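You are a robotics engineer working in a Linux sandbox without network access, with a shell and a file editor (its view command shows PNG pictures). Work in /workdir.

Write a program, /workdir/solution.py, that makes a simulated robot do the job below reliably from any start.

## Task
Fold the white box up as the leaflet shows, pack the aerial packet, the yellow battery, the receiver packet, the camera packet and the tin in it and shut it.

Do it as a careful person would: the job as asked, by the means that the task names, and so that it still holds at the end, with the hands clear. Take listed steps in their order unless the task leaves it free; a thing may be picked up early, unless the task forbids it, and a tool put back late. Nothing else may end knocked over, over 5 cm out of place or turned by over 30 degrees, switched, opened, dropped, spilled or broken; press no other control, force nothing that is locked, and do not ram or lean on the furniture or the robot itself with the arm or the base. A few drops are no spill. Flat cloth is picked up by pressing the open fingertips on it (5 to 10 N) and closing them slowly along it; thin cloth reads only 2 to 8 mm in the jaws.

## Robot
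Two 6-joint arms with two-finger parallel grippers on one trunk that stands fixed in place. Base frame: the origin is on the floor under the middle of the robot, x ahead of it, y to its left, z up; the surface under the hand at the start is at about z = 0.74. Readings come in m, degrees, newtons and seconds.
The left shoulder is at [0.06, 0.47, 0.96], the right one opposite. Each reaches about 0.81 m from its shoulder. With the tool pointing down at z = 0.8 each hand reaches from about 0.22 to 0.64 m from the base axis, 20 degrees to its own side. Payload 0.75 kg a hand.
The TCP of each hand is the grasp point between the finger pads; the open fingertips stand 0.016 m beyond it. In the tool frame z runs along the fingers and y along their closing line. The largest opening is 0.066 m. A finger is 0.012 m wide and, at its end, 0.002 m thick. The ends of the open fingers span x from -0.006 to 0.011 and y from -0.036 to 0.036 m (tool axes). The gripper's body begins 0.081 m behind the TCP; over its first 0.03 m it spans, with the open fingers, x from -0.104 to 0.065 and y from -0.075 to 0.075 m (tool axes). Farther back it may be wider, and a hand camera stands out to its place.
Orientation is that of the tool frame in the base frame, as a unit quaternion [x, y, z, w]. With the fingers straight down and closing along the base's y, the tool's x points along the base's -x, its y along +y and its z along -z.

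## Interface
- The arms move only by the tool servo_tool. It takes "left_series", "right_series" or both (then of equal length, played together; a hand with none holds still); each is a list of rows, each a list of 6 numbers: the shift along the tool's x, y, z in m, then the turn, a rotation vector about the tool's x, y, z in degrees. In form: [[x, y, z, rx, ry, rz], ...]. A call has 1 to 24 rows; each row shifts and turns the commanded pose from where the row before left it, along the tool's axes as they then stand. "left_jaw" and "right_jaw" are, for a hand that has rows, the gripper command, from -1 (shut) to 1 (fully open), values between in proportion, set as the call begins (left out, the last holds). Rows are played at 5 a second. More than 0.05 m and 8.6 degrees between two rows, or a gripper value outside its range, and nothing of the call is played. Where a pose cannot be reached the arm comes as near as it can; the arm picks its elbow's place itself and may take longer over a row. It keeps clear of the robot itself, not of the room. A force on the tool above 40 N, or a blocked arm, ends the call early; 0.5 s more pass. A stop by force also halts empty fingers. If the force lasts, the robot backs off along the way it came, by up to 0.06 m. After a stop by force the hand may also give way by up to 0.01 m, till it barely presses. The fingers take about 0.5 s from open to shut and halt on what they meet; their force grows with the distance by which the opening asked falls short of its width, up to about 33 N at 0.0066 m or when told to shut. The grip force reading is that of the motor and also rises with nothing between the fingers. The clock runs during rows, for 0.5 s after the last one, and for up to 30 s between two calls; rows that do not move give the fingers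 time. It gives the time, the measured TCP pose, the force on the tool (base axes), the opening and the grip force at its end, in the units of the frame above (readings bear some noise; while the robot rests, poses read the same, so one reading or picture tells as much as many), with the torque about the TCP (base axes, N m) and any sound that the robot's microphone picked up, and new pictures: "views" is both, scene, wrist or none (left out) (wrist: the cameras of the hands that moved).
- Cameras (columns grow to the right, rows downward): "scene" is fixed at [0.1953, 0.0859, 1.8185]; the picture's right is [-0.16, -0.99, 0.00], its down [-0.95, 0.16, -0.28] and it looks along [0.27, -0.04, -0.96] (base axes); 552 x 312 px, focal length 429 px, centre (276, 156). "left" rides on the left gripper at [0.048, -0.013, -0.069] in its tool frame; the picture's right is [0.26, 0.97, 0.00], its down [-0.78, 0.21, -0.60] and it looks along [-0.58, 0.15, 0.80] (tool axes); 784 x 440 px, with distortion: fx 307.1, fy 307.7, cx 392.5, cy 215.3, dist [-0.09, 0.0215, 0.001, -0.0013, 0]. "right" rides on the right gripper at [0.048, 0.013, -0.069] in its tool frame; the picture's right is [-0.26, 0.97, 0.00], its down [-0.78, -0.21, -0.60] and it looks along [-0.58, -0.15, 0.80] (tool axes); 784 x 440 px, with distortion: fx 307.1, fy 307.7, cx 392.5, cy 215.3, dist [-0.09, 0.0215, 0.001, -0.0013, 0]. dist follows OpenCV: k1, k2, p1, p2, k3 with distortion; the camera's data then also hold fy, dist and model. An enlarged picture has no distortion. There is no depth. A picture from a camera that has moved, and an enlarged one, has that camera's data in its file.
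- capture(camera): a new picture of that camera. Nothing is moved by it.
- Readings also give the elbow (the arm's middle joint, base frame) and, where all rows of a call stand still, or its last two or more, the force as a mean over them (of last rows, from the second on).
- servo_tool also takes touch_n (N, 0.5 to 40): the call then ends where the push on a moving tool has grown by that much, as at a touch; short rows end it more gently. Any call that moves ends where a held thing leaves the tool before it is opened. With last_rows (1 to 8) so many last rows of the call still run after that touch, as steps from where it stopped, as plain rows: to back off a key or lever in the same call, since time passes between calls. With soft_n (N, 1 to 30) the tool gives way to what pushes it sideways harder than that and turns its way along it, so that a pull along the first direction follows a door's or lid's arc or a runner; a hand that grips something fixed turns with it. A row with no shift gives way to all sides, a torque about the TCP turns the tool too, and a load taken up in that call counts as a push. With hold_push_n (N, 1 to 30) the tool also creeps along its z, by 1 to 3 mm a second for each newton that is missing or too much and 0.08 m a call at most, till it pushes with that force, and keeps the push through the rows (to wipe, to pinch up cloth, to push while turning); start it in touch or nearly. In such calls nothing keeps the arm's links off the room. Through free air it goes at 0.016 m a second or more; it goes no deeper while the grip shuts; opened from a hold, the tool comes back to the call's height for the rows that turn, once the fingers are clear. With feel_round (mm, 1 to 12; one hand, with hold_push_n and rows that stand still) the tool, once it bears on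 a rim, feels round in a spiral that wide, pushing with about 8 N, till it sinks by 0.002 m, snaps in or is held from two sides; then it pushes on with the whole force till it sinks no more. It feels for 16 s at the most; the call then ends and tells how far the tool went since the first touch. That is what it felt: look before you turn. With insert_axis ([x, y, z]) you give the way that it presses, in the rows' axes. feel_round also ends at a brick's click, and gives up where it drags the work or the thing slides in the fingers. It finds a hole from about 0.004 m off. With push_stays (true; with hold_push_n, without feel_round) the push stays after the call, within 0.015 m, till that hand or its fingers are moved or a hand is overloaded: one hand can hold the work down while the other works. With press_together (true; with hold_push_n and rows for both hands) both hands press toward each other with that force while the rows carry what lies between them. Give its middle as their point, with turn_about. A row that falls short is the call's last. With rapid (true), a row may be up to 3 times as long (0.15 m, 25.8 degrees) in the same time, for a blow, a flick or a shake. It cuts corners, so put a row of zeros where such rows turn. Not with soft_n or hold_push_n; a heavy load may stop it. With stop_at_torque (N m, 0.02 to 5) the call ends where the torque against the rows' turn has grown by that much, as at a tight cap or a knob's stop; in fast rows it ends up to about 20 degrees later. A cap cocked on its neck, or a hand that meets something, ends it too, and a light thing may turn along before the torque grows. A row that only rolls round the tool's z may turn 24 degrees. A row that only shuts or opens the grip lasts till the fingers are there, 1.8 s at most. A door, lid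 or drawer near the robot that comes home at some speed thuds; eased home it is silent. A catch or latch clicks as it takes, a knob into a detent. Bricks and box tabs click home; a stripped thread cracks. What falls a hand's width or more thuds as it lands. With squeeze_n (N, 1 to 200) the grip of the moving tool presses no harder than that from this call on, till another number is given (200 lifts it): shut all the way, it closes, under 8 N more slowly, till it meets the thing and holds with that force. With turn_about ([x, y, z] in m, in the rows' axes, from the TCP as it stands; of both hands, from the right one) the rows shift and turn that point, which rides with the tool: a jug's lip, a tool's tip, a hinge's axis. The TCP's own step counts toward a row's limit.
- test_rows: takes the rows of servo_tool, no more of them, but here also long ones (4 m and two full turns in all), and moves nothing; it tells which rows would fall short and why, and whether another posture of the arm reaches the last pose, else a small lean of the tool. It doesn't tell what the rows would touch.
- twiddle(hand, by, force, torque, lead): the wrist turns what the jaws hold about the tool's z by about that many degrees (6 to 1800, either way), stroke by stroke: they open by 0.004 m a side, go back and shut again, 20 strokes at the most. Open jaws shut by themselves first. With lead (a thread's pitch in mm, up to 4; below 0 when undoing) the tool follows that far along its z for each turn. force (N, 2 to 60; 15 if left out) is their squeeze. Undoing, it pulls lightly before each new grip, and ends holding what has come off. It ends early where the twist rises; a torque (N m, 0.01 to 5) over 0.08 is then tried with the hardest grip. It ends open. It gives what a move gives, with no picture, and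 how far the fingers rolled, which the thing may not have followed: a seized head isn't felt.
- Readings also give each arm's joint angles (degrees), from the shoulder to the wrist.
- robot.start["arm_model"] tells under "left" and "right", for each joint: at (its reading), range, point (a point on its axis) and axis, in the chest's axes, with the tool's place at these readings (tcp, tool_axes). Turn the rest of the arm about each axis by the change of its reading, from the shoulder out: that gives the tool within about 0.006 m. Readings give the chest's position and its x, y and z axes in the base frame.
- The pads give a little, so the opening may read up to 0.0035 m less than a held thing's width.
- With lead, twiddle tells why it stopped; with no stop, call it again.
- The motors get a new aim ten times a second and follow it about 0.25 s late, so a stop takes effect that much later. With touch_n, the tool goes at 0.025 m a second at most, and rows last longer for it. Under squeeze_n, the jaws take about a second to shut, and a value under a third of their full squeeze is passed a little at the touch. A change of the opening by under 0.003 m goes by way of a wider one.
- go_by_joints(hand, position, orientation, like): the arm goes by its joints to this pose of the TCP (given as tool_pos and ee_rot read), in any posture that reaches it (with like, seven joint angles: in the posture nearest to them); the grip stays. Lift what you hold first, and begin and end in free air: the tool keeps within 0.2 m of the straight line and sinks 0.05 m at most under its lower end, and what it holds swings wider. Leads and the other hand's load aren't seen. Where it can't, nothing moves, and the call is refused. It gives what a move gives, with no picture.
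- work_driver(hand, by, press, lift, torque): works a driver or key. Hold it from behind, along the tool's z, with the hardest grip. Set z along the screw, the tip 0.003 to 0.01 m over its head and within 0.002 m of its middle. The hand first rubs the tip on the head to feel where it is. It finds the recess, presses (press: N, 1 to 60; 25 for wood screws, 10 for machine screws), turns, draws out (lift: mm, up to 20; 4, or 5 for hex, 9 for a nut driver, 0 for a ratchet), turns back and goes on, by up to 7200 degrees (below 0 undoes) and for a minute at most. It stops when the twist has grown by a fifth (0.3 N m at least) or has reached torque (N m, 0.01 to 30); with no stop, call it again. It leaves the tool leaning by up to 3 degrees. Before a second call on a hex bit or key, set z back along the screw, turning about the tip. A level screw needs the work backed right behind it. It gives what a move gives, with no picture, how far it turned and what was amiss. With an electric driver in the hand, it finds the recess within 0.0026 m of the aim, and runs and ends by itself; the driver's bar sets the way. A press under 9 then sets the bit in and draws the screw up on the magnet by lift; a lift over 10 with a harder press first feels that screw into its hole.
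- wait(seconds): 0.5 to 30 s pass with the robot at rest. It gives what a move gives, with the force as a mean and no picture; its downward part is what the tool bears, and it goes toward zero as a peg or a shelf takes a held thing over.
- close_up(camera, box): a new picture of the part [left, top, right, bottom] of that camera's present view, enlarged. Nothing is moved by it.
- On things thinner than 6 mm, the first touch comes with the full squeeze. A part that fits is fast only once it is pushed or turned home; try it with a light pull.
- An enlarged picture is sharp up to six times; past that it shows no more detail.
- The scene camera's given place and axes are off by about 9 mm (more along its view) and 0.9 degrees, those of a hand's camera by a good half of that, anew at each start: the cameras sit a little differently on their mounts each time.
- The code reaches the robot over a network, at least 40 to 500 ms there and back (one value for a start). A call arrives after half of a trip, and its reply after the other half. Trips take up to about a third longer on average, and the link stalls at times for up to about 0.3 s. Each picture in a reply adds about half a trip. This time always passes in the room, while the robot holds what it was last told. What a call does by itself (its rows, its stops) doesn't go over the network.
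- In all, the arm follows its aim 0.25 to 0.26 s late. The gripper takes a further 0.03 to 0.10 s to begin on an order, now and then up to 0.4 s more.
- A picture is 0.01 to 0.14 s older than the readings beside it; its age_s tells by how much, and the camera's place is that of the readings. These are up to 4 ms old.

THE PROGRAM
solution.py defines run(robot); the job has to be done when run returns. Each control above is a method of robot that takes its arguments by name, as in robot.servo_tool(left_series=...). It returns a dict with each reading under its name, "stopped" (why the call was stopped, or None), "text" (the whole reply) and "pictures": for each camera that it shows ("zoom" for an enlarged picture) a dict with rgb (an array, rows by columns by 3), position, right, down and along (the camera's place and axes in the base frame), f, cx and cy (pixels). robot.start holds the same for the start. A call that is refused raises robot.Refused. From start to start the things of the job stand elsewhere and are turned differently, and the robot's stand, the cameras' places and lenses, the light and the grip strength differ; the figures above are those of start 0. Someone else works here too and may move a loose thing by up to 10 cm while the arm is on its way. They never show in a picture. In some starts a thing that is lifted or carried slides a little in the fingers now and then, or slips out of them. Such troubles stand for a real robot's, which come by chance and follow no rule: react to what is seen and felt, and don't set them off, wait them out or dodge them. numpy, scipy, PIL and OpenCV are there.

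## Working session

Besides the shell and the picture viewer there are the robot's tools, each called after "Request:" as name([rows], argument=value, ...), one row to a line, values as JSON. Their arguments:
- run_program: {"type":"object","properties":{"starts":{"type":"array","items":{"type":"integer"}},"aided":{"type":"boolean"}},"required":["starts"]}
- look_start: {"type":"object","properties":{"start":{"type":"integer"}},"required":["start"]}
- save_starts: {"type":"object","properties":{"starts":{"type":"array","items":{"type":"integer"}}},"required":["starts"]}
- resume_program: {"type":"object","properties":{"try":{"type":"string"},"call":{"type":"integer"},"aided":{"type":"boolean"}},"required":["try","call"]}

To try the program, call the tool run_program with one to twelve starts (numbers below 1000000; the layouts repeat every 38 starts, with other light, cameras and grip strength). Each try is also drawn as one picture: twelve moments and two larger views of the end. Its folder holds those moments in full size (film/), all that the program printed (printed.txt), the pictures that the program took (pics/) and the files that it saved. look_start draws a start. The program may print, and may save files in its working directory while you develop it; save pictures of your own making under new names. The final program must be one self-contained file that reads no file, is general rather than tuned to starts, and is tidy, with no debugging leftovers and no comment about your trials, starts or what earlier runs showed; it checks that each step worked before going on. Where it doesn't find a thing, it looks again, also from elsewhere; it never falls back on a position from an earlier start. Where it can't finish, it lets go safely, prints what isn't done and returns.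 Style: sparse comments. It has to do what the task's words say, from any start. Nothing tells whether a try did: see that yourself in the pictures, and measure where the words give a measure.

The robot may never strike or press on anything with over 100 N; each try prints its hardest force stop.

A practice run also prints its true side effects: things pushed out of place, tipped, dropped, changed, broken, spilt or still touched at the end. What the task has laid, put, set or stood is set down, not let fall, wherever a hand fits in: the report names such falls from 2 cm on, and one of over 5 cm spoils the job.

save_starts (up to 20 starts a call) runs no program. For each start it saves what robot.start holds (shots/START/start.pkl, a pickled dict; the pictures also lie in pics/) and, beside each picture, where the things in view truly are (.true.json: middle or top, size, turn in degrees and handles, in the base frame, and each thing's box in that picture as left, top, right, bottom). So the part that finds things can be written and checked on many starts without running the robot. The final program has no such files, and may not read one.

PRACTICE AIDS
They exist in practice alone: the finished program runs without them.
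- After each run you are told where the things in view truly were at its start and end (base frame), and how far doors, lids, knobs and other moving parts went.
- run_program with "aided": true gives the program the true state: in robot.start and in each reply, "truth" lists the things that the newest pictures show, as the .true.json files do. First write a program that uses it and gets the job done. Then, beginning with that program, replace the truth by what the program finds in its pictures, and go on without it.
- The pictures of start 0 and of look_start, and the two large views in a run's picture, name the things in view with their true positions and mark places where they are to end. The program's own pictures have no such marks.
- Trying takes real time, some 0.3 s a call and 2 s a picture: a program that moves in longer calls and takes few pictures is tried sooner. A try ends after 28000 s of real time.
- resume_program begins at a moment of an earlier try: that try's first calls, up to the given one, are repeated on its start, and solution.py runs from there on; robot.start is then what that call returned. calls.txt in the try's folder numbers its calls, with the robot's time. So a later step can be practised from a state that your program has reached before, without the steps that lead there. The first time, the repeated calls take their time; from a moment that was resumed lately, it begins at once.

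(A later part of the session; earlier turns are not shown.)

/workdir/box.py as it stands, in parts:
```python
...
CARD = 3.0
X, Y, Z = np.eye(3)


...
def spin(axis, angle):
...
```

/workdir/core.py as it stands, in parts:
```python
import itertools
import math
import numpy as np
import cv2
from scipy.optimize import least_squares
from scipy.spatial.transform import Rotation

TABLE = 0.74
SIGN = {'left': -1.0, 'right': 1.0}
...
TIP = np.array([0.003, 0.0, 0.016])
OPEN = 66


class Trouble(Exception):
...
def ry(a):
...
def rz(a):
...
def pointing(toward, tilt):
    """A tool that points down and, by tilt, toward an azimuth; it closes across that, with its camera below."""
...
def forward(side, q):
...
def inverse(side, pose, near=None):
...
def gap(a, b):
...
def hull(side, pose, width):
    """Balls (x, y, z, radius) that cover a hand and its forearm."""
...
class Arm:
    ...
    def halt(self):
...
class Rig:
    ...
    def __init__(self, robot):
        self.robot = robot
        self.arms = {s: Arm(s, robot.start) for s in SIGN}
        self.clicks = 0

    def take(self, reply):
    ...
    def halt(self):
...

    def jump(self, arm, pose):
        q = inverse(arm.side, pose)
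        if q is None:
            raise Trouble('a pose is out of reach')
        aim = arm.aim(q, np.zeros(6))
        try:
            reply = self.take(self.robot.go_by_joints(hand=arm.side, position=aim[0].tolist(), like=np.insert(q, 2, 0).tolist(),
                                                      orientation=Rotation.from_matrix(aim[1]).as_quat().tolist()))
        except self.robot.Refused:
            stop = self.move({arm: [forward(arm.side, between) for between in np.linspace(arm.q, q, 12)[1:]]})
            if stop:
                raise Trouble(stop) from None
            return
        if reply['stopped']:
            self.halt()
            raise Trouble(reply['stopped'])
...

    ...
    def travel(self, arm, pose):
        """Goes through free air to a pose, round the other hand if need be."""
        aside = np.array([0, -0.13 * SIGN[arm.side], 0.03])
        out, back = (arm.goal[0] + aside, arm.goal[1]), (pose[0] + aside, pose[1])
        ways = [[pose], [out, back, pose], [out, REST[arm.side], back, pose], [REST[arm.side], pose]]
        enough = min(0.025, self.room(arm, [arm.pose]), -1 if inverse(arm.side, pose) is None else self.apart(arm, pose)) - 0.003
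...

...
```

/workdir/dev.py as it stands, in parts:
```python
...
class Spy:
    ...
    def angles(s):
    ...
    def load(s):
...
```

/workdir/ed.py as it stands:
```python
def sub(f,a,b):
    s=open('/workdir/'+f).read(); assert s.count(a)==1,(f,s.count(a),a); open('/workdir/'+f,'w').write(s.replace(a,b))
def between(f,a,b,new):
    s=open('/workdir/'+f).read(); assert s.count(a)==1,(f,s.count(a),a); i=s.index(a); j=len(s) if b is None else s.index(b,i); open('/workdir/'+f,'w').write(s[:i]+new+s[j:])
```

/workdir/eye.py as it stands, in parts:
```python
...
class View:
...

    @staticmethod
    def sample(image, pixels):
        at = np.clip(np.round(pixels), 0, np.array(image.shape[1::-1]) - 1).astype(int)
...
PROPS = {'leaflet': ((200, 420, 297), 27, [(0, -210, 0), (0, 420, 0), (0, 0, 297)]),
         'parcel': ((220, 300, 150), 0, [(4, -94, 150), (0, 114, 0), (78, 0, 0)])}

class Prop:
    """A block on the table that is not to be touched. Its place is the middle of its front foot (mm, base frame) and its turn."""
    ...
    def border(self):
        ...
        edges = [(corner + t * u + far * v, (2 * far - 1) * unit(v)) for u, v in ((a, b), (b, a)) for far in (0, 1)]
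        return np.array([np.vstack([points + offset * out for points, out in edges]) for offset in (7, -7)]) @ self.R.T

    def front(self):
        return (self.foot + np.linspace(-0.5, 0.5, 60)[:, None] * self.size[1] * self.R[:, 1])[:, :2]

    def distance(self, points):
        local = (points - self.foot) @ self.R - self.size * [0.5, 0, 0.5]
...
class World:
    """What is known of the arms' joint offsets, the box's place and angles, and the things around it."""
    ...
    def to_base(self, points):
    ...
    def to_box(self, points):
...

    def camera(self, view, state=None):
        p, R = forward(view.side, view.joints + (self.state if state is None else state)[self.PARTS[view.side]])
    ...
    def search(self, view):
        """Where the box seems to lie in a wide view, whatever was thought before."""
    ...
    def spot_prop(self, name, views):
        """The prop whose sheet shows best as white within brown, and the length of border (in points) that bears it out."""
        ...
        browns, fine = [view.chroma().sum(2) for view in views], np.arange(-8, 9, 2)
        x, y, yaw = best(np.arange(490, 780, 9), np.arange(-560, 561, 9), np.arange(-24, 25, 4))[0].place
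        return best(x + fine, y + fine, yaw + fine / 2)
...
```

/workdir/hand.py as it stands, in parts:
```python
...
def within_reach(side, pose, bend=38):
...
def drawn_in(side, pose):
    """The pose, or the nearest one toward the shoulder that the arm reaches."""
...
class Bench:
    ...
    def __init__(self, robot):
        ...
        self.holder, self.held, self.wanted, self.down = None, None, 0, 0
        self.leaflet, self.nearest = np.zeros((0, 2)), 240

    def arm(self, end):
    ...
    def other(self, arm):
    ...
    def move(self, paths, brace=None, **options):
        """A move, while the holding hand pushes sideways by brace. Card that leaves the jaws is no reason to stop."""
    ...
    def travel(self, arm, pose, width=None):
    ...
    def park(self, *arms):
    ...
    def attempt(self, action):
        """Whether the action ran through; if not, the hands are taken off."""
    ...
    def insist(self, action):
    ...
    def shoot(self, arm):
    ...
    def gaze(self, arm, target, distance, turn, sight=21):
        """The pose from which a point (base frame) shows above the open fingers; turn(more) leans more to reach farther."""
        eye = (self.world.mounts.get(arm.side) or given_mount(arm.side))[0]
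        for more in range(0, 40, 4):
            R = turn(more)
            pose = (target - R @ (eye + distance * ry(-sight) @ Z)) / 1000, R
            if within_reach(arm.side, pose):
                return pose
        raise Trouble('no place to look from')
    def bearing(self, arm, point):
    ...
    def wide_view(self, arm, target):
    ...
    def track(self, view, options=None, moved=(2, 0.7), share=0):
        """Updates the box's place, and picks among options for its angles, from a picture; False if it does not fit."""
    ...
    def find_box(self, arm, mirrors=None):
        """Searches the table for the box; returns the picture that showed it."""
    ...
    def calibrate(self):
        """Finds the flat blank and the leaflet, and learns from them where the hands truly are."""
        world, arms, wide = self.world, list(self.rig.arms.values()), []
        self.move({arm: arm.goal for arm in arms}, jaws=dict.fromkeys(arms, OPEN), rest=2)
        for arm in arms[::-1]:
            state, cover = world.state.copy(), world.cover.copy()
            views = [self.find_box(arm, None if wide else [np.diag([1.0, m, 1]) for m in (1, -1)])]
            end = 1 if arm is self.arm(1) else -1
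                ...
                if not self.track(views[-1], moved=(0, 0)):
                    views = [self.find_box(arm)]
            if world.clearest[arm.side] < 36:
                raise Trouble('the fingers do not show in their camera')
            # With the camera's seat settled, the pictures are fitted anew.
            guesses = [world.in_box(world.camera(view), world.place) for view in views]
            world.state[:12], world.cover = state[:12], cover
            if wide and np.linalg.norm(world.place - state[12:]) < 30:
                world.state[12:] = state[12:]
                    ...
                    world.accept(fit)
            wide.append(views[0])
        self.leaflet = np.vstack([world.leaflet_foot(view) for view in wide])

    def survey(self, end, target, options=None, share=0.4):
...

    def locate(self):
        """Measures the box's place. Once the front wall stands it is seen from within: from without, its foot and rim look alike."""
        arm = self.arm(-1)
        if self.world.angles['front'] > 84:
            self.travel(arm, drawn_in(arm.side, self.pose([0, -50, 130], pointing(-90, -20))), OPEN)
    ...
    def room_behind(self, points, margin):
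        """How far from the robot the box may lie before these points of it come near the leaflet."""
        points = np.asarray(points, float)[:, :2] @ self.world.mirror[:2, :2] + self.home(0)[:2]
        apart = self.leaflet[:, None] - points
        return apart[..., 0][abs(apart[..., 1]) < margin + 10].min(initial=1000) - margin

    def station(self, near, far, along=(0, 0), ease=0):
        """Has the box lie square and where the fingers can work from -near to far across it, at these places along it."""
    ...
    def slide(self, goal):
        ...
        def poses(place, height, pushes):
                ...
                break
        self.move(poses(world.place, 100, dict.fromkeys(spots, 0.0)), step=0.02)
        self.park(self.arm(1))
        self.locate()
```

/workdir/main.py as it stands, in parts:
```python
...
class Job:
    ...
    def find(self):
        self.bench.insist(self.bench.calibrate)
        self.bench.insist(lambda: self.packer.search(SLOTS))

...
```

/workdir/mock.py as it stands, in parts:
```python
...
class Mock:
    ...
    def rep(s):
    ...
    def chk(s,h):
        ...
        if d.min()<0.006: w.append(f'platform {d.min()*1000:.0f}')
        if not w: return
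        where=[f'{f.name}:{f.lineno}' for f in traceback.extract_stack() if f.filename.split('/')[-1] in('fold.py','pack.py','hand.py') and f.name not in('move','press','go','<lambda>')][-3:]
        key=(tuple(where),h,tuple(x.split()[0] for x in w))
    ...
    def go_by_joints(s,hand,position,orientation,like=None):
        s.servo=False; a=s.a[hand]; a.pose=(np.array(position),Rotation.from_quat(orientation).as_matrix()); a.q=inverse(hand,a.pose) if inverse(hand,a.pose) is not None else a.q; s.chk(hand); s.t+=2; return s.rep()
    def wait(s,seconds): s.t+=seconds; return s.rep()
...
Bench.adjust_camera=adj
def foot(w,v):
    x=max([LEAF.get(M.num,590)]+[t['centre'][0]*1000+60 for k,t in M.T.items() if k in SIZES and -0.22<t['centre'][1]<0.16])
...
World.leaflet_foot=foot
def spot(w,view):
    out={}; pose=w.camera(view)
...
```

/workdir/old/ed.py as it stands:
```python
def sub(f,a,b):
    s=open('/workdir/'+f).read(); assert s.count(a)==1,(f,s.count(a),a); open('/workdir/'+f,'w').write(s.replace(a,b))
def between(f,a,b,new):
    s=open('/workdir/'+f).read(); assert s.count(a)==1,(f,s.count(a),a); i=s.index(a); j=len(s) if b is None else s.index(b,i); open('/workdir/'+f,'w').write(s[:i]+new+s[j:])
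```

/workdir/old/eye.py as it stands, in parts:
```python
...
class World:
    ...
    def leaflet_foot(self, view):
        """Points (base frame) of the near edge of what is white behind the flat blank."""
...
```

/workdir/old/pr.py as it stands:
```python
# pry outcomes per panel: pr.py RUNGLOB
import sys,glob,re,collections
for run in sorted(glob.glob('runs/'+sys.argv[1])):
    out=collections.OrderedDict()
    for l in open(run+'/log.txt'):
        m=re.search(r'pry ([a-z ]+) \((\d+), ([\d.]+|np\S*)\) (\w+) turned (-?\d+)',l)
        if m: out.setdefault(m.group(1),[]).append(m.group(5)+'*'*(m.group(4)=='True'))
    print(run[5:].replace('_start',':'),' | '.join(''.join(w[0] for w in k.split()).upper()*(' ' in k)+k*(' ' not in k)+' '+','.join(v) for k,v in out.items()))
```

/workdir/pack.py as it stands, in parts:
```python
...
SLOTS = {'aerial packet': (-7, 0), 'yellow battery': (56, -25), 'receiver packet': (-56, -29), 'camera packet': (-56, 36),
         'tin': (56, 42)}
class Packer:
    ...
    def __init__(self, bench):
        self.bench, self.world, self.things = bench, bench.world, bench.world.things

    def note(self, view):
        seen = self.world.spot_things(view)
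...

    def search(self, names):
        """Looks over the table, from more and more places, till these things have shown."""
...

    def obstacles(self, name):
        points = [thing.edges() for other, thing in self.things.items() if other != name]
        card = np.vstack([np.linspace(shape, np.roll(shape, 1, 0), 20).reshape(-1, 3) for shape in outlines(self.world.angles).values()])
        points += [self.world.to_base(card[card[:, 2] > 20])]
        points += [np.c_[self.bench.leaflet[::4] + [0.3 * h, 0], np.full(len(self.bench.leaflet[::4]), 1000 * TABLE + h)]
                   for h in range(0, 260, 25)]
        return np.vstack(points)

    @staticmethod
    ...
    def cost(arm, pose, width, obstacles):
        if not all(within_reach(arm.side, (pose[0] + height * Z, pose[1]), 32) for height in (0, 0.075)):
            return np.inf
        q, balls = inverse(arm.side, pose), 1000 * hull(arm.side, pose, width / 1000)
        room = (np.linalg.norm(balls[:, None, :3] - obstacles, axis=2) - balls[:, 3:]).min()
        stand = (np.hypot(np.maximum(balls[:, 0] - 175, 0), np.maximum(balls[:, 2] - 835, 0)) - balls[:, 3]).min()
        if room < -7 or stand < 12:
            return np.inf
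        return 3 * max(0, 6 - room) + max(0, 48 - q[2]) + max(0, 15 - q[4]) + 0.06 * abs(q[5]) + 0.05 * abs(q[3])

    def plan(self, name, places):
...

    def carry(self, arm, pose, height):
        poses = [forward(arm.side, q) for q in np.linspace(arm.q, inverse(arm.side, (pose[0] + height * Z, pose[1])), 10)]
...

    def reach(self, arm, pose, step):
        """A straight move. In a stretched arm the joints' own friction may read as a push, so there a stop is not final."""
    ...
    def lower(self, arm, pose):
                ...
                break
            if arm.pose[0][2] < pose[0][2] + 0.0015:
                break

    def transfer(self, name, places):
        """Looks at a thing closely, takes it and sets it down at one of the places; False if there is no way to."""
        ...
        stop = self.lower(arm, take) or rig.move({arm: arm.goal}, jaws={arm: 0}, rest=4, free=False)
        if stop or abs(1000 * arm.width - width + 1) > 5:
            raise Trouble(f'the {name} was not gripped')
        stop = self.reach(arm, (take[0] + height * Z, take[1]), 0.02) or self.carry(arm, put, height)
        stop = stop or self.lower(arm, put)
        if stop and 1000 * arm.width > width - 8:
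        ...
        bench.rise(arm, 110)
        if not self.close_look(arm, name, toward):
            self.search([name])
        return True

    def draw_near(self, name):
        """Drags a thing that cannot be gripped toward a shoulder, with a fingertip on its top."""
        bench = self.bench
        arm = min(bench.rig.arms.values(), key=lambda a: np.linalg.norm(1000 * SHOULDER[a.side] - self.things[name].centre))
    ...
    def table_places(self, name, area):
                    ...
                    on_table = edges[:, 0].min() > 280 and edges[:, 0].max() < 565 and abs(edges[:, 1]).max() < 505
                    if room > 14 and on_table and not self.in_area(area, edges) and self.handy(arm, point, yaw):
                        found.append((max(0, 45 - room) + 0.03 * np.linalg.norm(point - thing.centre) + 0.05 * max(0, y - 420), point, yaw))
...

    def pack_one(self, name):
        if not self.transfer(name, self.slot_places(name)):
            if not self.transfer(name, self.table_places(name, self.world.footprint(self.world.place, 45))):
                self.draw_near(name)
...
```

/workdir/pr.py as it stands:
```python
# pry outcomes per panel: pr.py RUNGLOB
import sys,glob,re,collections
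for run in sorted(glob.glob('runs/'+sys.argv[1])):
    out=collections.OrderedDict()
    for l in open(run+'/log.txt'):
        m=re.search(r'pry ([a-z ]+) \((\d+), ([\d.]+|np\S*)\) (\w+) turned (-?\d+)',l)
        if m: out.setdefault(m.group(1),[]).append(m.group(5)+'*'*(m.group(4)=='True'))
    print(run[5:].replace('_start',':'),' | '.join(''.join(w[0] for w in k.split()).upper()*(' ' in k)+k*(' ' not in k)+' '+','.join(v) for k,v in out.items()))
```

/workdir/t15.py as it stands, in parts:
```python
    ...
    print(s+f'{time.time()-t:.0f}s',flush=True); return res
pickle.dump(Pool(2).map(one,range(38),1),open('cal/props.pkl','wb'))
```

```bash
cd /workdir && python3 - <<'E'
from ed import *
# ---- core
sub('core.py',"from scipy.optimize import least_squares\n","from scipy.ndimage import maximum_filter1d\nfrom scipy.optimize import least_squares\n")
sub('core.py',"OPEN = 66\n","OPEN = 66\nX, Y, Z = np.eye(3)\n")
sub('box.py',"X, Y, Z = np.eye(3)\n","")
sub('core.py',"        self.clicks = 0\n","        self.clicks, self.props = 0, []\n")
between('core.py','    def jump(self, arm, pose):','        if reply[\'stopped\']:\n            self.halt()','''    def leeway(self, side, pose, width, burden=0):
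        """How far a hand, and a load of this radius at its fingertips, stay from the props."""
        balls = np.vstack([hull(side, pose, width), np.r_[pose[0] + pose[1] @ TIP, burden]])
        return min(((prop.distance(1000 * balls[:, :3]) / 1000 - balls[:, 3]).min() for prop in self.props), default=1)

    def retraction(self, arm, pose, margin, burden=0):
        """How far toward the robot a pose has to be drawn to keep a margin from the props."""
        return next((d for d in np.arange(0, 0.3, 0.01) if self.leeway(arm.side, (pose[0] - d * X, pose[1]), arm.width, burden) > margin), 0)

    def skirt(self, arm, way, burden=0):
        """The way itself if it keeps clear of the props; else one that bends round them."""
        along = np.r_[0, np.cumsum([gap(a, b)[0] for a, b in zip(way, way[1:])])]
        first, last = (self.leeway(arm.side, way[i], arm.width, burden) for i in (0, -1))
        margins = np.minimum(0.028, np.minimum(first + 0.2 * along, last + 0.2 * (along[-1] - along))) - 0.004
        shifts = maximum_filter1d([self.retraction(arm, pose, margin, burden) for pose, margin in zip(way, margins)], 3)
        return [(p - d * X, R) for (p, R), d in zip(way, shifts)] + way[-1:] if shifts.any() else way

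    def sweep(self, arm, pose):
        """The poses that a move by the joints passes through."""
        q = inverse(arm.side, pose)
        if q is None:
            raise Trouble('a pose is out of reach')
        return [forward(arm.side, between) for between in np.linspace(arm.q, q, 16)]

    def jump(self, arm, pose):
        way, q, reply = self.sweep(arm, pose), inverse(arm.side, pose), None
        aim, clear = arm.aim(q, np.zeros(6)), self.skirt(arm, way)
        if clear is way:
            with contextlib.suppress(self.robot.Refused):
                reply = self.take(self.robot.go_by_joints(hand=arm.side, position=aim[0].tolist(), like=np.insert(q, 2, 0).tolist(),
                                                          orientation=Rotation.from_matrix(aim[1]).as_quat().tolist()))
        if reply is None:
            stop = self.move({arm: clear})
            if stop:
                raise Trouble(stop)
            return
''')
sub('core.py',"import itertools\n","import contextlib\nimport itertools\n")
sub('core.py',"        out, back = (arm.goal[0] + aside, arm.goal[1]), (pose[0] + aside, pose[1])\n",
"        out, back = ((p + aside - self.retraction(arm, (p + aside, R), 0.03) * X, R) for p, R in (arm.goal, pose[:2]))\n")
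# ---- eye
sub('eye.py',"[(4, -94, 150), (0, 114, 0), (78, 0, 0)]","[(4, -94, 150), (4, 114, 0), (77, -3, 0)]")
sub('eye.py',"""        return np.array([np.vstack([points + offset * out for points, out in edges]) for offset in (7, -7)]) @ self.R.T""",
"""        offsets = np.tile([7, 3], 7)[:, None]
        return np.array([np.vstack([points + s * offsets * out for points, out in edges]) for s in (1, -1)]) @ self.R.T""")
sub('eye.py',"np.arange(490, 780, 9), np.arange(-560, 561, 9)","np.arange(490, 780, 8), np.arange(-560, 561, 8)")
sub('eye.py',"    def camera(self, view, state=None):",'''    def shift_contents(self, before):
        """The things in the box have come along with it from its former place."""
        for thing in self.things.values():
            local = (thing.centre - [*before[:2], 0]) @ rz(before[2])
            if self.angles['front'] > 45 and (abs(local[:2]) < [100, 80]).all():
                thing.centre, thing.yaw = rz(self.place[2]) @ local + [*self.place[:2], 0], thing.yaw + self.place[2] - before[2]

    def camera(self, view, state=None):''')
# ---- hand
sub('hand.py',"        self.leaflet, self.nearest = np.zeros((0, 2)), 240\n","        self.overviews, self.nearest = [], 240\n")
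sub('hand.py',"""        for more in range(0, 40, 4):
            R = turn(more)
            pose = (target - R @ (eye + distance * ry(-sight) @ Z)) / 1000, R
            if within_reach(arm.side, pose):
""","""        for farther, more in itertools.product((0, 50, 100), range(0, 40, 4)):
            R = turn(more)
            pose = (target - R @ (eye + (distance + farther) * ry(-sight) @ Z)) / 1000, R
            if within_reach(arm.side, pose) and self.rig.leeway(arm.side, pose, OPEN / 1000) > 0.02:
""")
sub('hand.py','''        """Finds the flat blank and the leaflet, and learns from them where the hands truly are."""
        world, arms, wide = self.world, list(self.rig.arms.values()), []
''','''        """Finds the flat blank, and learns from it where the hands truly are."""
        world, arms, self.overviews = self.world, list(self.rig.arms.values()), []
''')
sub('hand.py',"None if wide else [np.diag","None if self.overviews else [np.diag")
sub('hand.py',"            if wide and np.linalg","            if self.overviews and np.linalg")
sub('hand.py',"""            wide.append(views[0])
        self.leaflet = np.vstack([world.leaflet_foot(view) for view in wide])
""","""            self.overviews.append(views[0])

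    def find_props(self, views):
        found = [self.world.spot_prop(name, self.overviews + views) for name in PROPS]
        self.rig.props = [prop for prop, support in found if support > 12]
""")
sub('hand.py','''    def locate(self):
        """Measures the box's place. Once the front wall stands it is seen from within: from without, its foot and rim look alike."""
        arm = self.arm(-1)
''','''    def locate(self):
        """Measures the box's place. Once the front wall stands it is seen from within: from without, its foot and rim look alike."""
        arm, before = self.arm(-1), self.world.place.copy()
''')
sub('hand.py',"""            self.find_box(arm)

    # ------------------------------------------------------------ sliding""","""            self.find_box(arm)
        self.world.shift_contents(before)

    # ------------------------------------------------------------ sliding""")
sub('hand.py',"before these points of it come near the leaflet","before these points of it come near a prop")
sub('hand.py',"        apart = self.leaflet[:, None] - points\n","        apart = np.reshape([prop.front() for prop in self.rig.props], (-1, 1, 2)) - points\n")
sub('hand.py',"""        self.move(poses(world.place, 100, dict.fromkeys(spots, 0.0)), step=0.02)
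""","""        world.shift_contents(start)
        self.move(poses(world.place, 100, dict.fromkeys(spots, 0.0)), step=0.02)
""")
# ---- pack
between('pack.py','    def search(self, names):','    def obstacles','''    def search(self, names, least=0):
        """Looks over the table, from more and more places, till these things have shown; returns the pictures."""
        def look(arm, x, y):
            bench.park(bench.other(arm))
            views.append(bench.wide_view(arm, (x, -y * SIGN[arm.side])))
            missing.difference_update(self.note(views[-1]))

        bench, missing, views = self.bench, set(names), []
        for place in ((430, 330), (430, 130), (540, 250), (340, 420), (520, 430), (330, 200), (560, 80), (330, 540)):
            side = sum(self.things[name].centre[1] for name in missing if name in self.things)
            for arm in sorted(bench.rig.arms.values(), key=lambda a: SIGN[a.side] * side):
                if missing or len(views) < least:
                    bench.attempt(lambda: look(arm, *place))
        if missing:
            raise Trouble('not found: ' + ', '.join(missing))
        return views

    def close_look(self, arm, name, toward):
        """Whether the thing shows near its place; a second look leans away, as glare may hide it."""
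        bench, world = self.bench, self.world
        for lean in (0, 22):
            centre = self.things[name].centre
            outward = np.cross(rz(bench.bearing(arm, centre)) @ X, Z)
            bench.park(bench.other(arm))
            bench.travel(arm, bench.gaze(arm, centre, 200, lambda more: spin(outward, lean + more) @ pointing(toward, 0)), OPEN)
            view = bench.shoot(arm)
            if abs(world.to_box(centre)[:2]).max() < 100 and world.angles['front'] > 45 and not bench.track(view):
                bench.locate()
            if name in self.note(view):
                return True
        return False

''')
sub('pack.py',"""        points += [self.world.to_base(card[card[:, 2] > 20])]
        points += [np.c_[self.bench.leaflet[::4] + [0.3 * h, 0], np.full(len(self.bench.leaflet[::4]), 1000 * TABLE + h)]
                   for h in range(0, 260, 25)]
        return np.vstack(points)
""","""        return np.vstack(points + [self.world.to_base(card[card[:, 2] > 20])])
""")
sub('pack.py',"""    @staticmethod
    def cost(arm, pose, width, obstacles):""","""    def cost(self, arm, pose, width, obstacles):""")
sub('pack.py',"""        if room < -7 or stand < 12:
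            return np.inf
        return 3 * max(0, 6 - room) + max(0, 48 - q[2]) + max(0, 15 - q[4]) + 0.06 * abs(q[5]) + 0.05 * abs(q[3])
""","""        leeway = 1000 * self.bench.rig.leeway(arm.side, pose, width / 1000)
        if room < -7 or stand < 12 or leeway < 4:
            return np.inf
        strain = max(0, 48 - q[2]) + max(0, 15 - q[4]) + 0.06 * abs(q[5]) + 0.05 * abs(q[3])
        return 3 * max(0, 6 - room) + 2 * max(0, 24 - leeway) + strain
""")
between('pack.py','    def carry(self, arm, pose, height):','    def reach','''    def carry(self, arm, thing, pose, height):
        rig = self.bench.rig
        way = [drawn_in(arm.side, (np.r_[p[:2], pose[0][2] + height], R)) for p, R in rig.sweep(arm, (pose[0] + height * Z, pose[1]))]
        return rig.move({arm: rig.skirt(arm, way, thing.size[0] / 2000)}, step=0.03)

''')
sub('pack.py',"""            if arm.pose[0][2] < pose[0][2] + 0.0015:
                break
""","""            if arm.pose[0][2] < pose[0][2] + 0.0015:
                break
        return 'something is in the way' if arm.pose[0][2] > pose[0][2] + 0.009 else None
""")
sub('pack.py',"self.carry(arm, put, height)\n        stop = stop or","self.carry(arm, thing, put, height)\n        stop = stop or")
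sub('pack.py',"            self.carry(arm, put, height)\n","            self.carry(arm, thing, put, height)\n")
sub('pack.py',"""        if not self.close_look(arm, name, toward):
            self.search([name])
        return True
""","""        if not self.close_look(arm, name, toward):
            self.search([name])
        if stop and self.world.angles['front'] > 45:
            bench.park(bench.arm(1))
            bench.locate()
        return True
""")
sub('pack.py',"""                    if room > 14 and on_table""","""                    room = min([room] + [prop.distance(edges).min() - 20 for prop in self.bench.rig.props])
                    if room > 14 and on_table""")
sub('pack.py',"""    def pack_one(self, name):
""","""    def pack_one(self, name):
        self.bench.station(0, 0, ease=6)
""")
sub('main.py',"self.bench.insist(lambda: self.packer.search(SLOTS))","self.bench.insist(lambda: self.bench.find_props(self.packer.search(SLOTS, 2)))")
E
grep -n "leaflet" *.py | grep -v -E "^(t[0-9]+|solution)\.py"; sed -i 's/range(38),1)/range(38),1)/' t15.py; OMP_NUM_THREADS=1 timeout 570 python3 t15.py | sort -n | cut -c1-130
```

```text
eye.py:381:PROPS = {'leaflet': ((200, 420, 297), 27, [(0, -210, 0), (0, 420, 0), (0, 0, 297)]),
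mock.py:86:World.leaflet_foot=foot
 0 leaf 31 [652.  10.  13.] parc 45 [676. 432.   4.] ERR [-7. 10.  0.] 11s
 1 leaf 30 [582.  -4.  12.] ERR [ 2. 12.  3.] parc 45 [570. 436.   5.] ERR [-13.  14.   1.] 8s
 2 leaf 24 [ 652. -184.    4.] ERR [ 3. 13.  1.] parc 57 [674. 392.   6.] ERR [-9. 20.  2.] 6s
 3 leaf 28 [680. -20.  -3.] parc 45 [674. 428.   4.] ERR [-9.  6.  0.] 6s
 4 leaf 31 [648.  74.   2.] ERR [-10.   2.   0.] parc 45 [670. 480.   5.] 7s
 5 leaf 26 [646. -94.  -1.] ERR [ 3. -8.  0.] parc 45 [686. 470.   4.] ERR [ 3. -2.  0.] 8s
 6 leaf 30 [646. -42.  -1.] parc 45 [682. 472.   3.] ERR [-1. -0. -1.] 11s
 7 leaf 28 [672. -12.  -6.] parc 45 [678. 470.   2.] ERR [-5. -2. -2.] 7s
 8 leaf 24 [592. -62.  -8.] ERR [13.  9.  0.] parc 45 [636. 432.   4.] ERR [ 3. 10.  0.] 7s
10 leaf 31 [714. -84.   3.] parc 41 [728. 422.   5.] ERR [-5. -0.  1.] 8s
11 leaf 30 [678.   4.  -2.] parc 45 [676. 430.   4.] ERR [-7.  8.  0.] 7s
12 leaf 17 [622. -76. -11.] parc 45 [628. 374.   4.] ERR [-5.  2.  0.] 7s
13 leaf 31 [608.  -2.   3.] ERR [4. 0. 0.] parc 45 [632. 476.   4.] ERR [-1.  4.  0.] 7s
14 leaf 33 [620. -46.   1.] parc 45 [678. 420.   4.] ERR [-5. -2.  0.] 7s
15 leaf 32 [ 624. -150.   -4.] ERR [-4.  9.  0.] parc 57 [670. 380.   4.] ERR [-13.   8.   0.] 7s
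16 leaf 31 [ 646. -130.    7.] parc 45 [676. 434.   3.] ERR [-7. 12. -1.] 6s
17 leaf 25 [630. -94.   9.] parc 49 [636. 364.   4.] ERR [ 3. -8.  0.] 6s
18 leaf 34 [670. -10.  -1.] parc 45 [684. 366.   3.] ERR [ 1. -6. -1.] 6s
19 leaf 29 [648. -64.   2.] ERR [ 0. -4.  0.] parc 45 [684. 474.   0.] 6s
20 leaf 22 [578.  32.   4.] parc 45 [626. 428.   3.] 6s
21 leaf 22 [662. -36.   2.] parc 45 [724. 422.   6.] ERR [-9. -0.  2.] 7s
22 leaf 35 [630.  90.  -8.] ERR [1. 4. 1.] parc 45 [678. 478.   4.] ERR [-5.  6.  0.] 6s
23 leaf 30 [624. -80.  -3.] parc 45 [682. 376.   3.] ERR [-1.  4. -1.] 6s
24 leaf 23 [ 668. -108.   -9.] parc 45 [686. 422.   5.] ERR [ 3. -0.  1.] 6s
25 leaf 28 [628. -92.   5.] parc 45 [632. 378.   3.] ERR [-1.  6. -1.] 6s
26 leaf 34 [ 534. -162.    2.] ERR [ 1. -1. -1.] parc 45 [584. 368.   3.] ERR [ 1. -4. -1.] 6s
27 leaf 30 [666.  74.  -5.] parc 45 [682. 476.   4.] 6s
28 leaf 32 [600. -28.  -2.] ERR [-1. -5.  0.] parc 45 [686. 468.   4.] ERR [ 3. -4.  0.] 6s
29 leaf 29 [562.  -6.  -1.] ERR [-4.  2.  0.] parc 45 [624. 430.   2.] ERR [-9.  8. -2.] 6s
30 leaf 29 [ 624. -108.    2.] ERR [1. 1. 1.] parc 45 [630. 428.   4.] ERR [-3.  6.  0.] 6s
31 leaf 22 [618. -62.   0.] ERR [ 2. -5.  1.] parc 59 [636. 372.   4.] ERR [ 3. -0.  0.] 6s
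32 leaf 19 [560. -52. -15.] ERR [ 2.  4. -1.] parc 47 [582. 372.   5.] ERR [-1. -0.  1.] 6s
33 leaf 29 [ 692. -112.    0.] parc 57 [682. 326.   5.] ERR [-1.  4.  1.] 6s
34 leaf 25 [ 664. -180.    7.] parc 45 [680. 378.   4.] 6s
35 leaf 28 [676. -82.  12.] parc 50 [728. 370.   3.] ERR [-5. -2. -1.] 6s
36 leaf 27 [678. -40.   3.] parc 55 [674. 394.   5.] ERR [-9. 22.  1.] 6s
37 leaf 32 [616. -88.  10.] parc 46 [622. 436.   1.] ERR [-11.  14.  -3.] 6s
```

```bash
cd /workdir && python3 - <<'E'
from ed import *
sub('hand.py',"if support > 12]","if support > 8]")
between('mock.py','def foot(w,v):','def spot(w,view):','''PP=pickle.load(open('/workdir/cal/props.pkl','rb'))
def props(n): return PP[n] or dict(leaflet=(640,-50,0),parcel=(683,430,4))
World.spot_prop=lambda w,name,views:(Prop(name,props(M.num)[name]),40)
''')
sub('mock.py',"        if not w: return\n","""        for k,p in props(s.num).items():
            d=(Prop(k,p).distance(1000*bb[:,:3])-1000*bb[:,3]).min()
            if d<12: w.append(f'{k} {d:.0f}')
        if not w: return
""")
sub('mock.py',"s.servo=False; a=s.a[hand]; a.pose=(np.array(position),Rotation.from_quat(orientation).as_matrix()); a.q=inverse(hand,a.pose) if inverse(hand,a.pose) is not None else a.q; s.chk(hand); s.t+=2; return s.rep()",
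"""s.servo=False; a=s.a[hand]; goal=(np.array(position),Rotation.from_quat(orientation).as_matrix())
        for q in np.linspace(a.q,inverse(hand,goal),6)[1:]: a.pose=forward(hand,q); a.q=q; s.chk(hand)
        a.pose=goal; s.t+=2; return s.rep()""")
E
export OMP_NUM_THREADS=1; (timeout 560 python3 mock.py 28 32 26 > /tmp/m1 2>&1 &  timeout 560 python3 mock.py 12 5 1 > /tmp/m2 2>&1; wait); cat /tmp/m1 /tmp/m2 | cut -c1-200
```

```text
  28: call 483 left ['parcel 12'] ['attempt:138', 'pack_one:249', 'transfer:139']
  32: call 185 right ['platform 6'] ['fold_side:140', 'fold:111', 'meet:51']
  32: call 187 right ['platform 5'] ['fold_side:140', 'fold:111', 'meet:57']
  32: call 457 left ['parcel 7'] ['fold_wing:305', 'fold:104', 'hover:43']
  32: call 460 left ['parcel 7'] ['fold_wing:305', 'fold:111', 'meet:48']
  32: call 461 left ['parcel 8'] ['fold_wing:305', 'fold:111', 'meet:51']
  32: call 464 left ['parcel 8'] ['fold_wing:305', 'fold:111', 'meet:57']
  32: call 472 left ['parcel 4'] ['fold_wing:305', 'fold:115', 'leave:78']
  26: call 547 left ['parcel 7'] ['fold_wing:305', 'fold:104', 'hover:43']
  26: call 550 left ['parcel -6'] ['fold_wing:305', 'fold:111', 'meet:48']
  26: call 551 left ['parcel -5'] ['fold_wing:305', 'fold:111', 'meet:51']
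  26: call 554 left ['parcel -5'] ['fold_wing:305', 'fold:111', 'meet:57']
  26: call 555 left ['parcel 0'] ['fold_wing:305', 'fold:112', 'pry:64']
  26: call 562 left ['parcel 3'] ['fold_wing:305', 'fold:115', 'leave:78']
  26: call 576 left ['parcel 4'] ['fold_wing:305', 'fold:118', 'swing:90']
28 calls 690 time 1032 pictures 53 cpu 7 [] transfers 6
32 calls 789 time 1180 pictures 61 cpu 11 [] transfers 7
26 calls 878 time 1299 pictures 69 cpu 10 [] transfers 9
  12: call 511 left ['parcel 7'] ['attempt:138', 'pack_one:249', 'transfer:139']
  12: call 512 left ['parcel 6'] ['attempt:138', 'pack_one:249', 'transfer:140']
  12: call 513 left ['parcel 6'] ['transfer:141', 'lower:110', 'reach:101']
  12: call 516 left ['parcel 6'] ['pack_one:249', 'transfer:141', 'lower:115']
  12: call 519 left ['parcel 7'] ['attempt:138', 'pack_one:249', 'transfer:141']
  12: call 520 left ['parcel 7'] ['pack_one:249', 'transfer:144', 'reach:101']
  12: call 521 left ['parcel 12'] ['pack_one:249', 'transfer:144', 'carry:96']
12 calls 716 time 1065 pictures 56 cpu 8 [] transfers 7
5 calls 748 time 1109 pictures 59 cpu 8 [] transfers 9
1 calls 785 time 1168 pictures 60 cpu 9 [] transfers 8
```

```bash
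cd /workdir && python3 - <<'E'
from ed import *
sub('eye.py','''    def front(self):
        return (self.foot + np.linspace(-0.5, 0.5, 60)[:, None] * self.size[1] * self.R[:, 1])[:, :2]
''','''    def front(self):
        """The line that fingertips have to stay short of, as the hand is wider higher up."""
        return (self.foot + 72 * self.R[:, 2] - 33 * X + np.linspace(-0.5, 0.5, 60)[:, None] * self.size[1] * self.R[:, 1])[:, :2]
''')
sub('pack.py',"bench, bench.world, bench.world.things\n","bench, bench.world, bench.world.things\n        self.caution = 4\n")
sub('pack.py',"or leeway < 4:","or leeway < self.caution:")
sub('pack.py',"""        if stop or abs(1000 * arm.width - width + 1) > 5:
""","""        if stop or abs(1000 * arm.width - width + 1) > 5:
            self.caution = min(20, self.caution + 4)
""")
E
export OMP_NUM_THREADS=1; (timeout 570 python3 mock.py $(seq 0 2 37) > /tmp/m1 2>&1 &  timeout 570 python3 mock.py $(seq 1 2 37) > /tmp/m2 2>&1; wait); cat /tmp/m1 /tmp/m2 | grep -v "platform [3-9]" | cut -c1-160 | sed 's/ pictures.*cpu [0-9]*//'
```

```text
  8: call 596 left ['parcel 12'] ['transfer:142', 'lower:111', 'reach:102']
  8: call 599 left ['parcel 6'] ['pack_one:251', 'transfer:142', 'lower:116']
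  8: call 602 left ['parcel 6'] ['attempt:138', 'pack_one:251', 'transfer:142']
  8: call 603 left ['parcel 6'] ['pack_one:251', 'transfer:146', 'reach:102']
  12: call 511 left ['parcel 7'] ['attempt:138', 'pack_one:251', 'transfer:140']
  12: call 512 left ['parcel 6'] ['attempt:138', 'pack_one:251', 'transfer:141']
  12: call 513 left ['parcel 6'] ['transfer:142', 'lower:111', 'reach:102']
  12: call 516 left ['parcel 6'] ['pack_one:251', 'transfer:142', 'lower:116']
  12: call 519 left ['parcel 7'] ['attempt:138', 'pack_one:251', 'transfer:142']
  12: call 520 left ['parcel 7'] ['pack_one:251', 'transfer:146', 'reach:102']
  12: call 521 left ['parcel 12'] ['pack_one:251', 'transfer:146', 'carry:97']
  26: call 560 left ['parcel 10'] ['fold_wing:305', 'fold:104', 'hover:43']
  26: call 563 left ['parcel 11'] ['fold_wing:305', 'fold:111', 'meet:48']
  26: call 564 left ['parcel 11'] ['fold_wing:305', 'fold:111', 'meet:51']
  26: call 567 left ['parcel 11'] ['fold_wing:305', 'fold:111', 'meet:57']
  26: call 575 left ['parcel 7'] ['fold_wing:305', 'fold:115', 'leave:78']
  28: call 483 left ['parcel 12'] ['attempt:138', 'pack_one:251', 'transfer:140']
  32: call 457 left ['parcel 7'] ['fold_wing:305', 'fold:104', 'hover:43']
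  32: call 460 left ['parcel 7'] ['fold_wing:305', 'fold:111', 'meet:48']
  32: call 461 left ['parcel 7'] ['fold_wing:305', 'fold:111', 'meet:51']
  32: call 464 left ['parcel 7'] ['fold_wing:305', 'fold:111', 'meet:57']
  32: call 472 left ['parcel 3'] ['fold_wing:305', 'fold:115', 'leave:78']
0 calls 684 time 1020 [] transfers 6
2 calls 690 time 1027 ['no truth for yellow battery', 'no truth for yellow battery'] transfers 6
4 calls 724 time 1080 [] transfers 7
6 calls 689 time 1030 [] transfers 6
8 calls 745 time 1113 [] transfers 7
10 calls 717 time 1069 [] transfers 7
12 calls 716 time 1065 [] transfers 7
14 calls 686 time 1027 [] transfers 6
16 calls 688 time 1028 [] transfers 6
18 calls 714 time 1058 [] transfers 7
20 calls 758 time 1130 [] transfers 8
22 calls 737 time 1096 [] transfers 8
24 calls 721 time 1072 ['no truth for tin', 'no truth for tin'] transfers 7
26 calls 891 time 1319 [] transfers 9
28 calls 690 time 1032 [] transfers 6
30 calls 722 time 1072 [] transfers 7
32 calls 789 time 1180 [] transfers 7
34 calls 721 time 1077 [] transfers 7
36 calls 713 time 1060 [] transfers 7
  31: call 548 left ['singular [4 5 155 25 5 -32]'] ['pack_one:251', 'transfer:146', 'reach:102']
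1 calls 785 time 1168 [] transfers 8
3 calls 661 time 989 [] transfers 5
5 calls 748 time 1109 [] transfers 9
7 calls 743 time 1101 [] transfers 9
9 calls 656 time 986 [] transfers 5
11 calls 723 time 1077 [] transfers 7
13 calls 723 time 1077 [] transfers 7
15 calls 759 time 1127 [] transfers 9
17 calls 746 time 1112 [] transfers 8
19 calls 743 time 1099 [] transfers 8
21 calls 659 time 991 [] transfers 5
23 calls 689 time 1028 [] transfers 6
25 calls 689 time 1029 [] transfers 6
27 calls 746 time 1108 [] transfers 8
29 calls 750 time 1118 ['no truth for receiver packet'] transfers 7
31 calls 745 time 1105 [] transfers 8
33 calls 757 time 1125 [] transfers 9
35 calls 746 time 1103 [] transfers 8
37 calls 742 time 1100 [] transfers 8
```

```bash
cd /workdir && python3 - <<'E'
from ed import *
sub('pack.py',"""        if not all(within_reach(arm.side, (pose[0] + height * Z, pose[1]), 32) for height in (0, 0.075)):
            return np.inf
        q, balls = inverse(arm.side, pose), 1000 * hull(arm.side, pose, width / 1000)
""","""        ends = pose, (pose[0] + 0.075 * Z, pose[1])
        if not all(within_reach(arm.side, end, 32) for end in ends):
            return np.inf
        joints, balls = [inverse(arm.side, end) for end in ends], 1000 * hull(arm.side, pose, width / 1000)
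""")
sub('pack.py',"strain = max(0, 48 - q[2]) + max(0, 15 - q[4]) + 0.06 * abs(q[5]) + 0.05 * abs(q[3])","strain = max(max(0, 48 - q[2]) + max(0, 15 - q[4]) + 0.06 * abs(q[5]) + 0.05 * abs(q[3]) for q in joints)")
E
for k in 4 15 17 18 22 27 29 34 36 37; do echo "--- $k: $(grep ' == ' runs/063_start$k/log.txt | awk '{printf "%s ",$1}') $(grep DONE runs/063_start$k/log.txt)"; grep -E "Trying|!! .*force|REFUSED|<<<" runs/063_start$k/log.txt | cut -c1-130; done; python3 pr.py '063*' | tail -22
```

```text
--- 4: 0 44 96 246 343 424 543 597 738   813 DONE t=1141
 202 !! stopped in row 1 (left hand): the force on the tool passed its limit at 40 N (the readings are from 
 202 Trying again: stopped in row 1 (left hand): the force on the tool passed its limit at 40 N (the readings are from after the s
--- 15: 0 39 125 271 382 474 606 659 832   908 DONE t=1270
  80 Trying again: the receiver packet was not gripped
--- 17: 0 40 190 356 466 540 703 776 985  1059 DONE t=1426
 356 survey NS=84(84) NBE=-12(-2) NFE=-12(-2) <<<
--- 18: 0 40 122 298 397 475 637 690 840   916 DONE t=1340
  53 Trying again: the camera packet was not gripped
 207 Trying again: right hand out of reach, approached as far as the arm can: row 1 (row 1: the arm would meet the robot's body; s
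 214 survey NS=8(0) NBE=-1(0) NFE=0(0) <<<
--- 22: 0 39 118 250 346 427 542 595 736   810 DONE t=1441
 250 survey NS=86(86) NBE=-9(-10) NFE=-4(-10) <<<
--- 27: 0 44 124 264 360 462 577 625 817   893 DONE t=1362
 192 survey FS=86(86) FBE=-17(-10) FFE=-11(-10) <<<
--- 29: 0 45 98 260 381 468 586 638 785   861 DONE t=1183
--- 34: 0 40 95 242 353 442 557 612 807   881 DONE t=1257
 173 survey FS=86(87) FBE=-17(-11) FFE=-12(-11) <<<
 242 survey NS=85(86) NBE=-9(-9) NFE=-4(-9) <<<
--- 36: 0 40 90 251 347 469 645 977 1206  1280 DONE t=1782
 561 survey NW=39(0) <<<
 802 Trying again: the flap did not lift
1008 Trying again: the aerial packet was not gripped
--- 37: 0 39 121 285 396 487 621 691 841   916 DONE t=1217
063:15 FS 27*,26* | NS 17,21*,23* | front 16,26 | FW 26*,20* | NW 23*,24* | flap 22*,22* | lid 32*
063:17 FS 24*,23*,21* | NS 16,22*,23* | front 25 | FW 13,21*,24*,20* | NW 21*,20* | flap 7,20*,20* | lid 32*
063:18 FS 23*,24* | NS 10,21*,23* | front 30 | FW 22*,26*,21* | NW 22*,20* | flap 21*,22* | lid 32*
063:22 FS 25*,23* | NS 23*,23* | front 26 | FW 24*,24* | NW 20*,21* | flap 23*,26* | lid 32*
063:27 FS 23*,21* | NS 13,22*,24* | front 32,16 | FW 25*,22* | NW 23*,21* | flap 21*,20* | lid 32*
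063:28 FS 21*,20* | NS 11,18,15,11,23*,21* | front 18,16,30 | FW 22*,21* | NW 24*,22* | flap 14,12,17,21*,22*
063:29 FS 13,20*,22* | NS 21*,25* | front 30 | FW 24*,23* | NW 20*,21* | flap 22*,23* | lid 32*
063:32 FS 20*,23* | NS 21*,21* | front 19,21 | FW 22*,25* | NW 21*,20* | flap 21*,25*
063:34 FS 22*,21* | NS 15,20*,22* | front 28 | FW 21*,20* | NW 24*,21* | flap 22*,20* | lid 33*
063:36 FS 13,22*,22* | NS 9,22*,23* | front 15,16,15,16 | FW 23*,23* | NW 26*,0,0,14,21*,21* | flap 14,13,15,16,20,10,14,14,13,12,15,13,10,17,24*,20* | lid 34*
063:37 FS 21*,22* | NS 13,11,23*,23* | front 24 | FW 22*,25*,21* | NW 21*,21*,22* | flap 16,20*,25* | lid 33*
063:4 FS 21*,25* | NS 21* | front 28 | FW 21*,23*,21* | NW 22*,21* | flap 23*,24* | lid 33*
```

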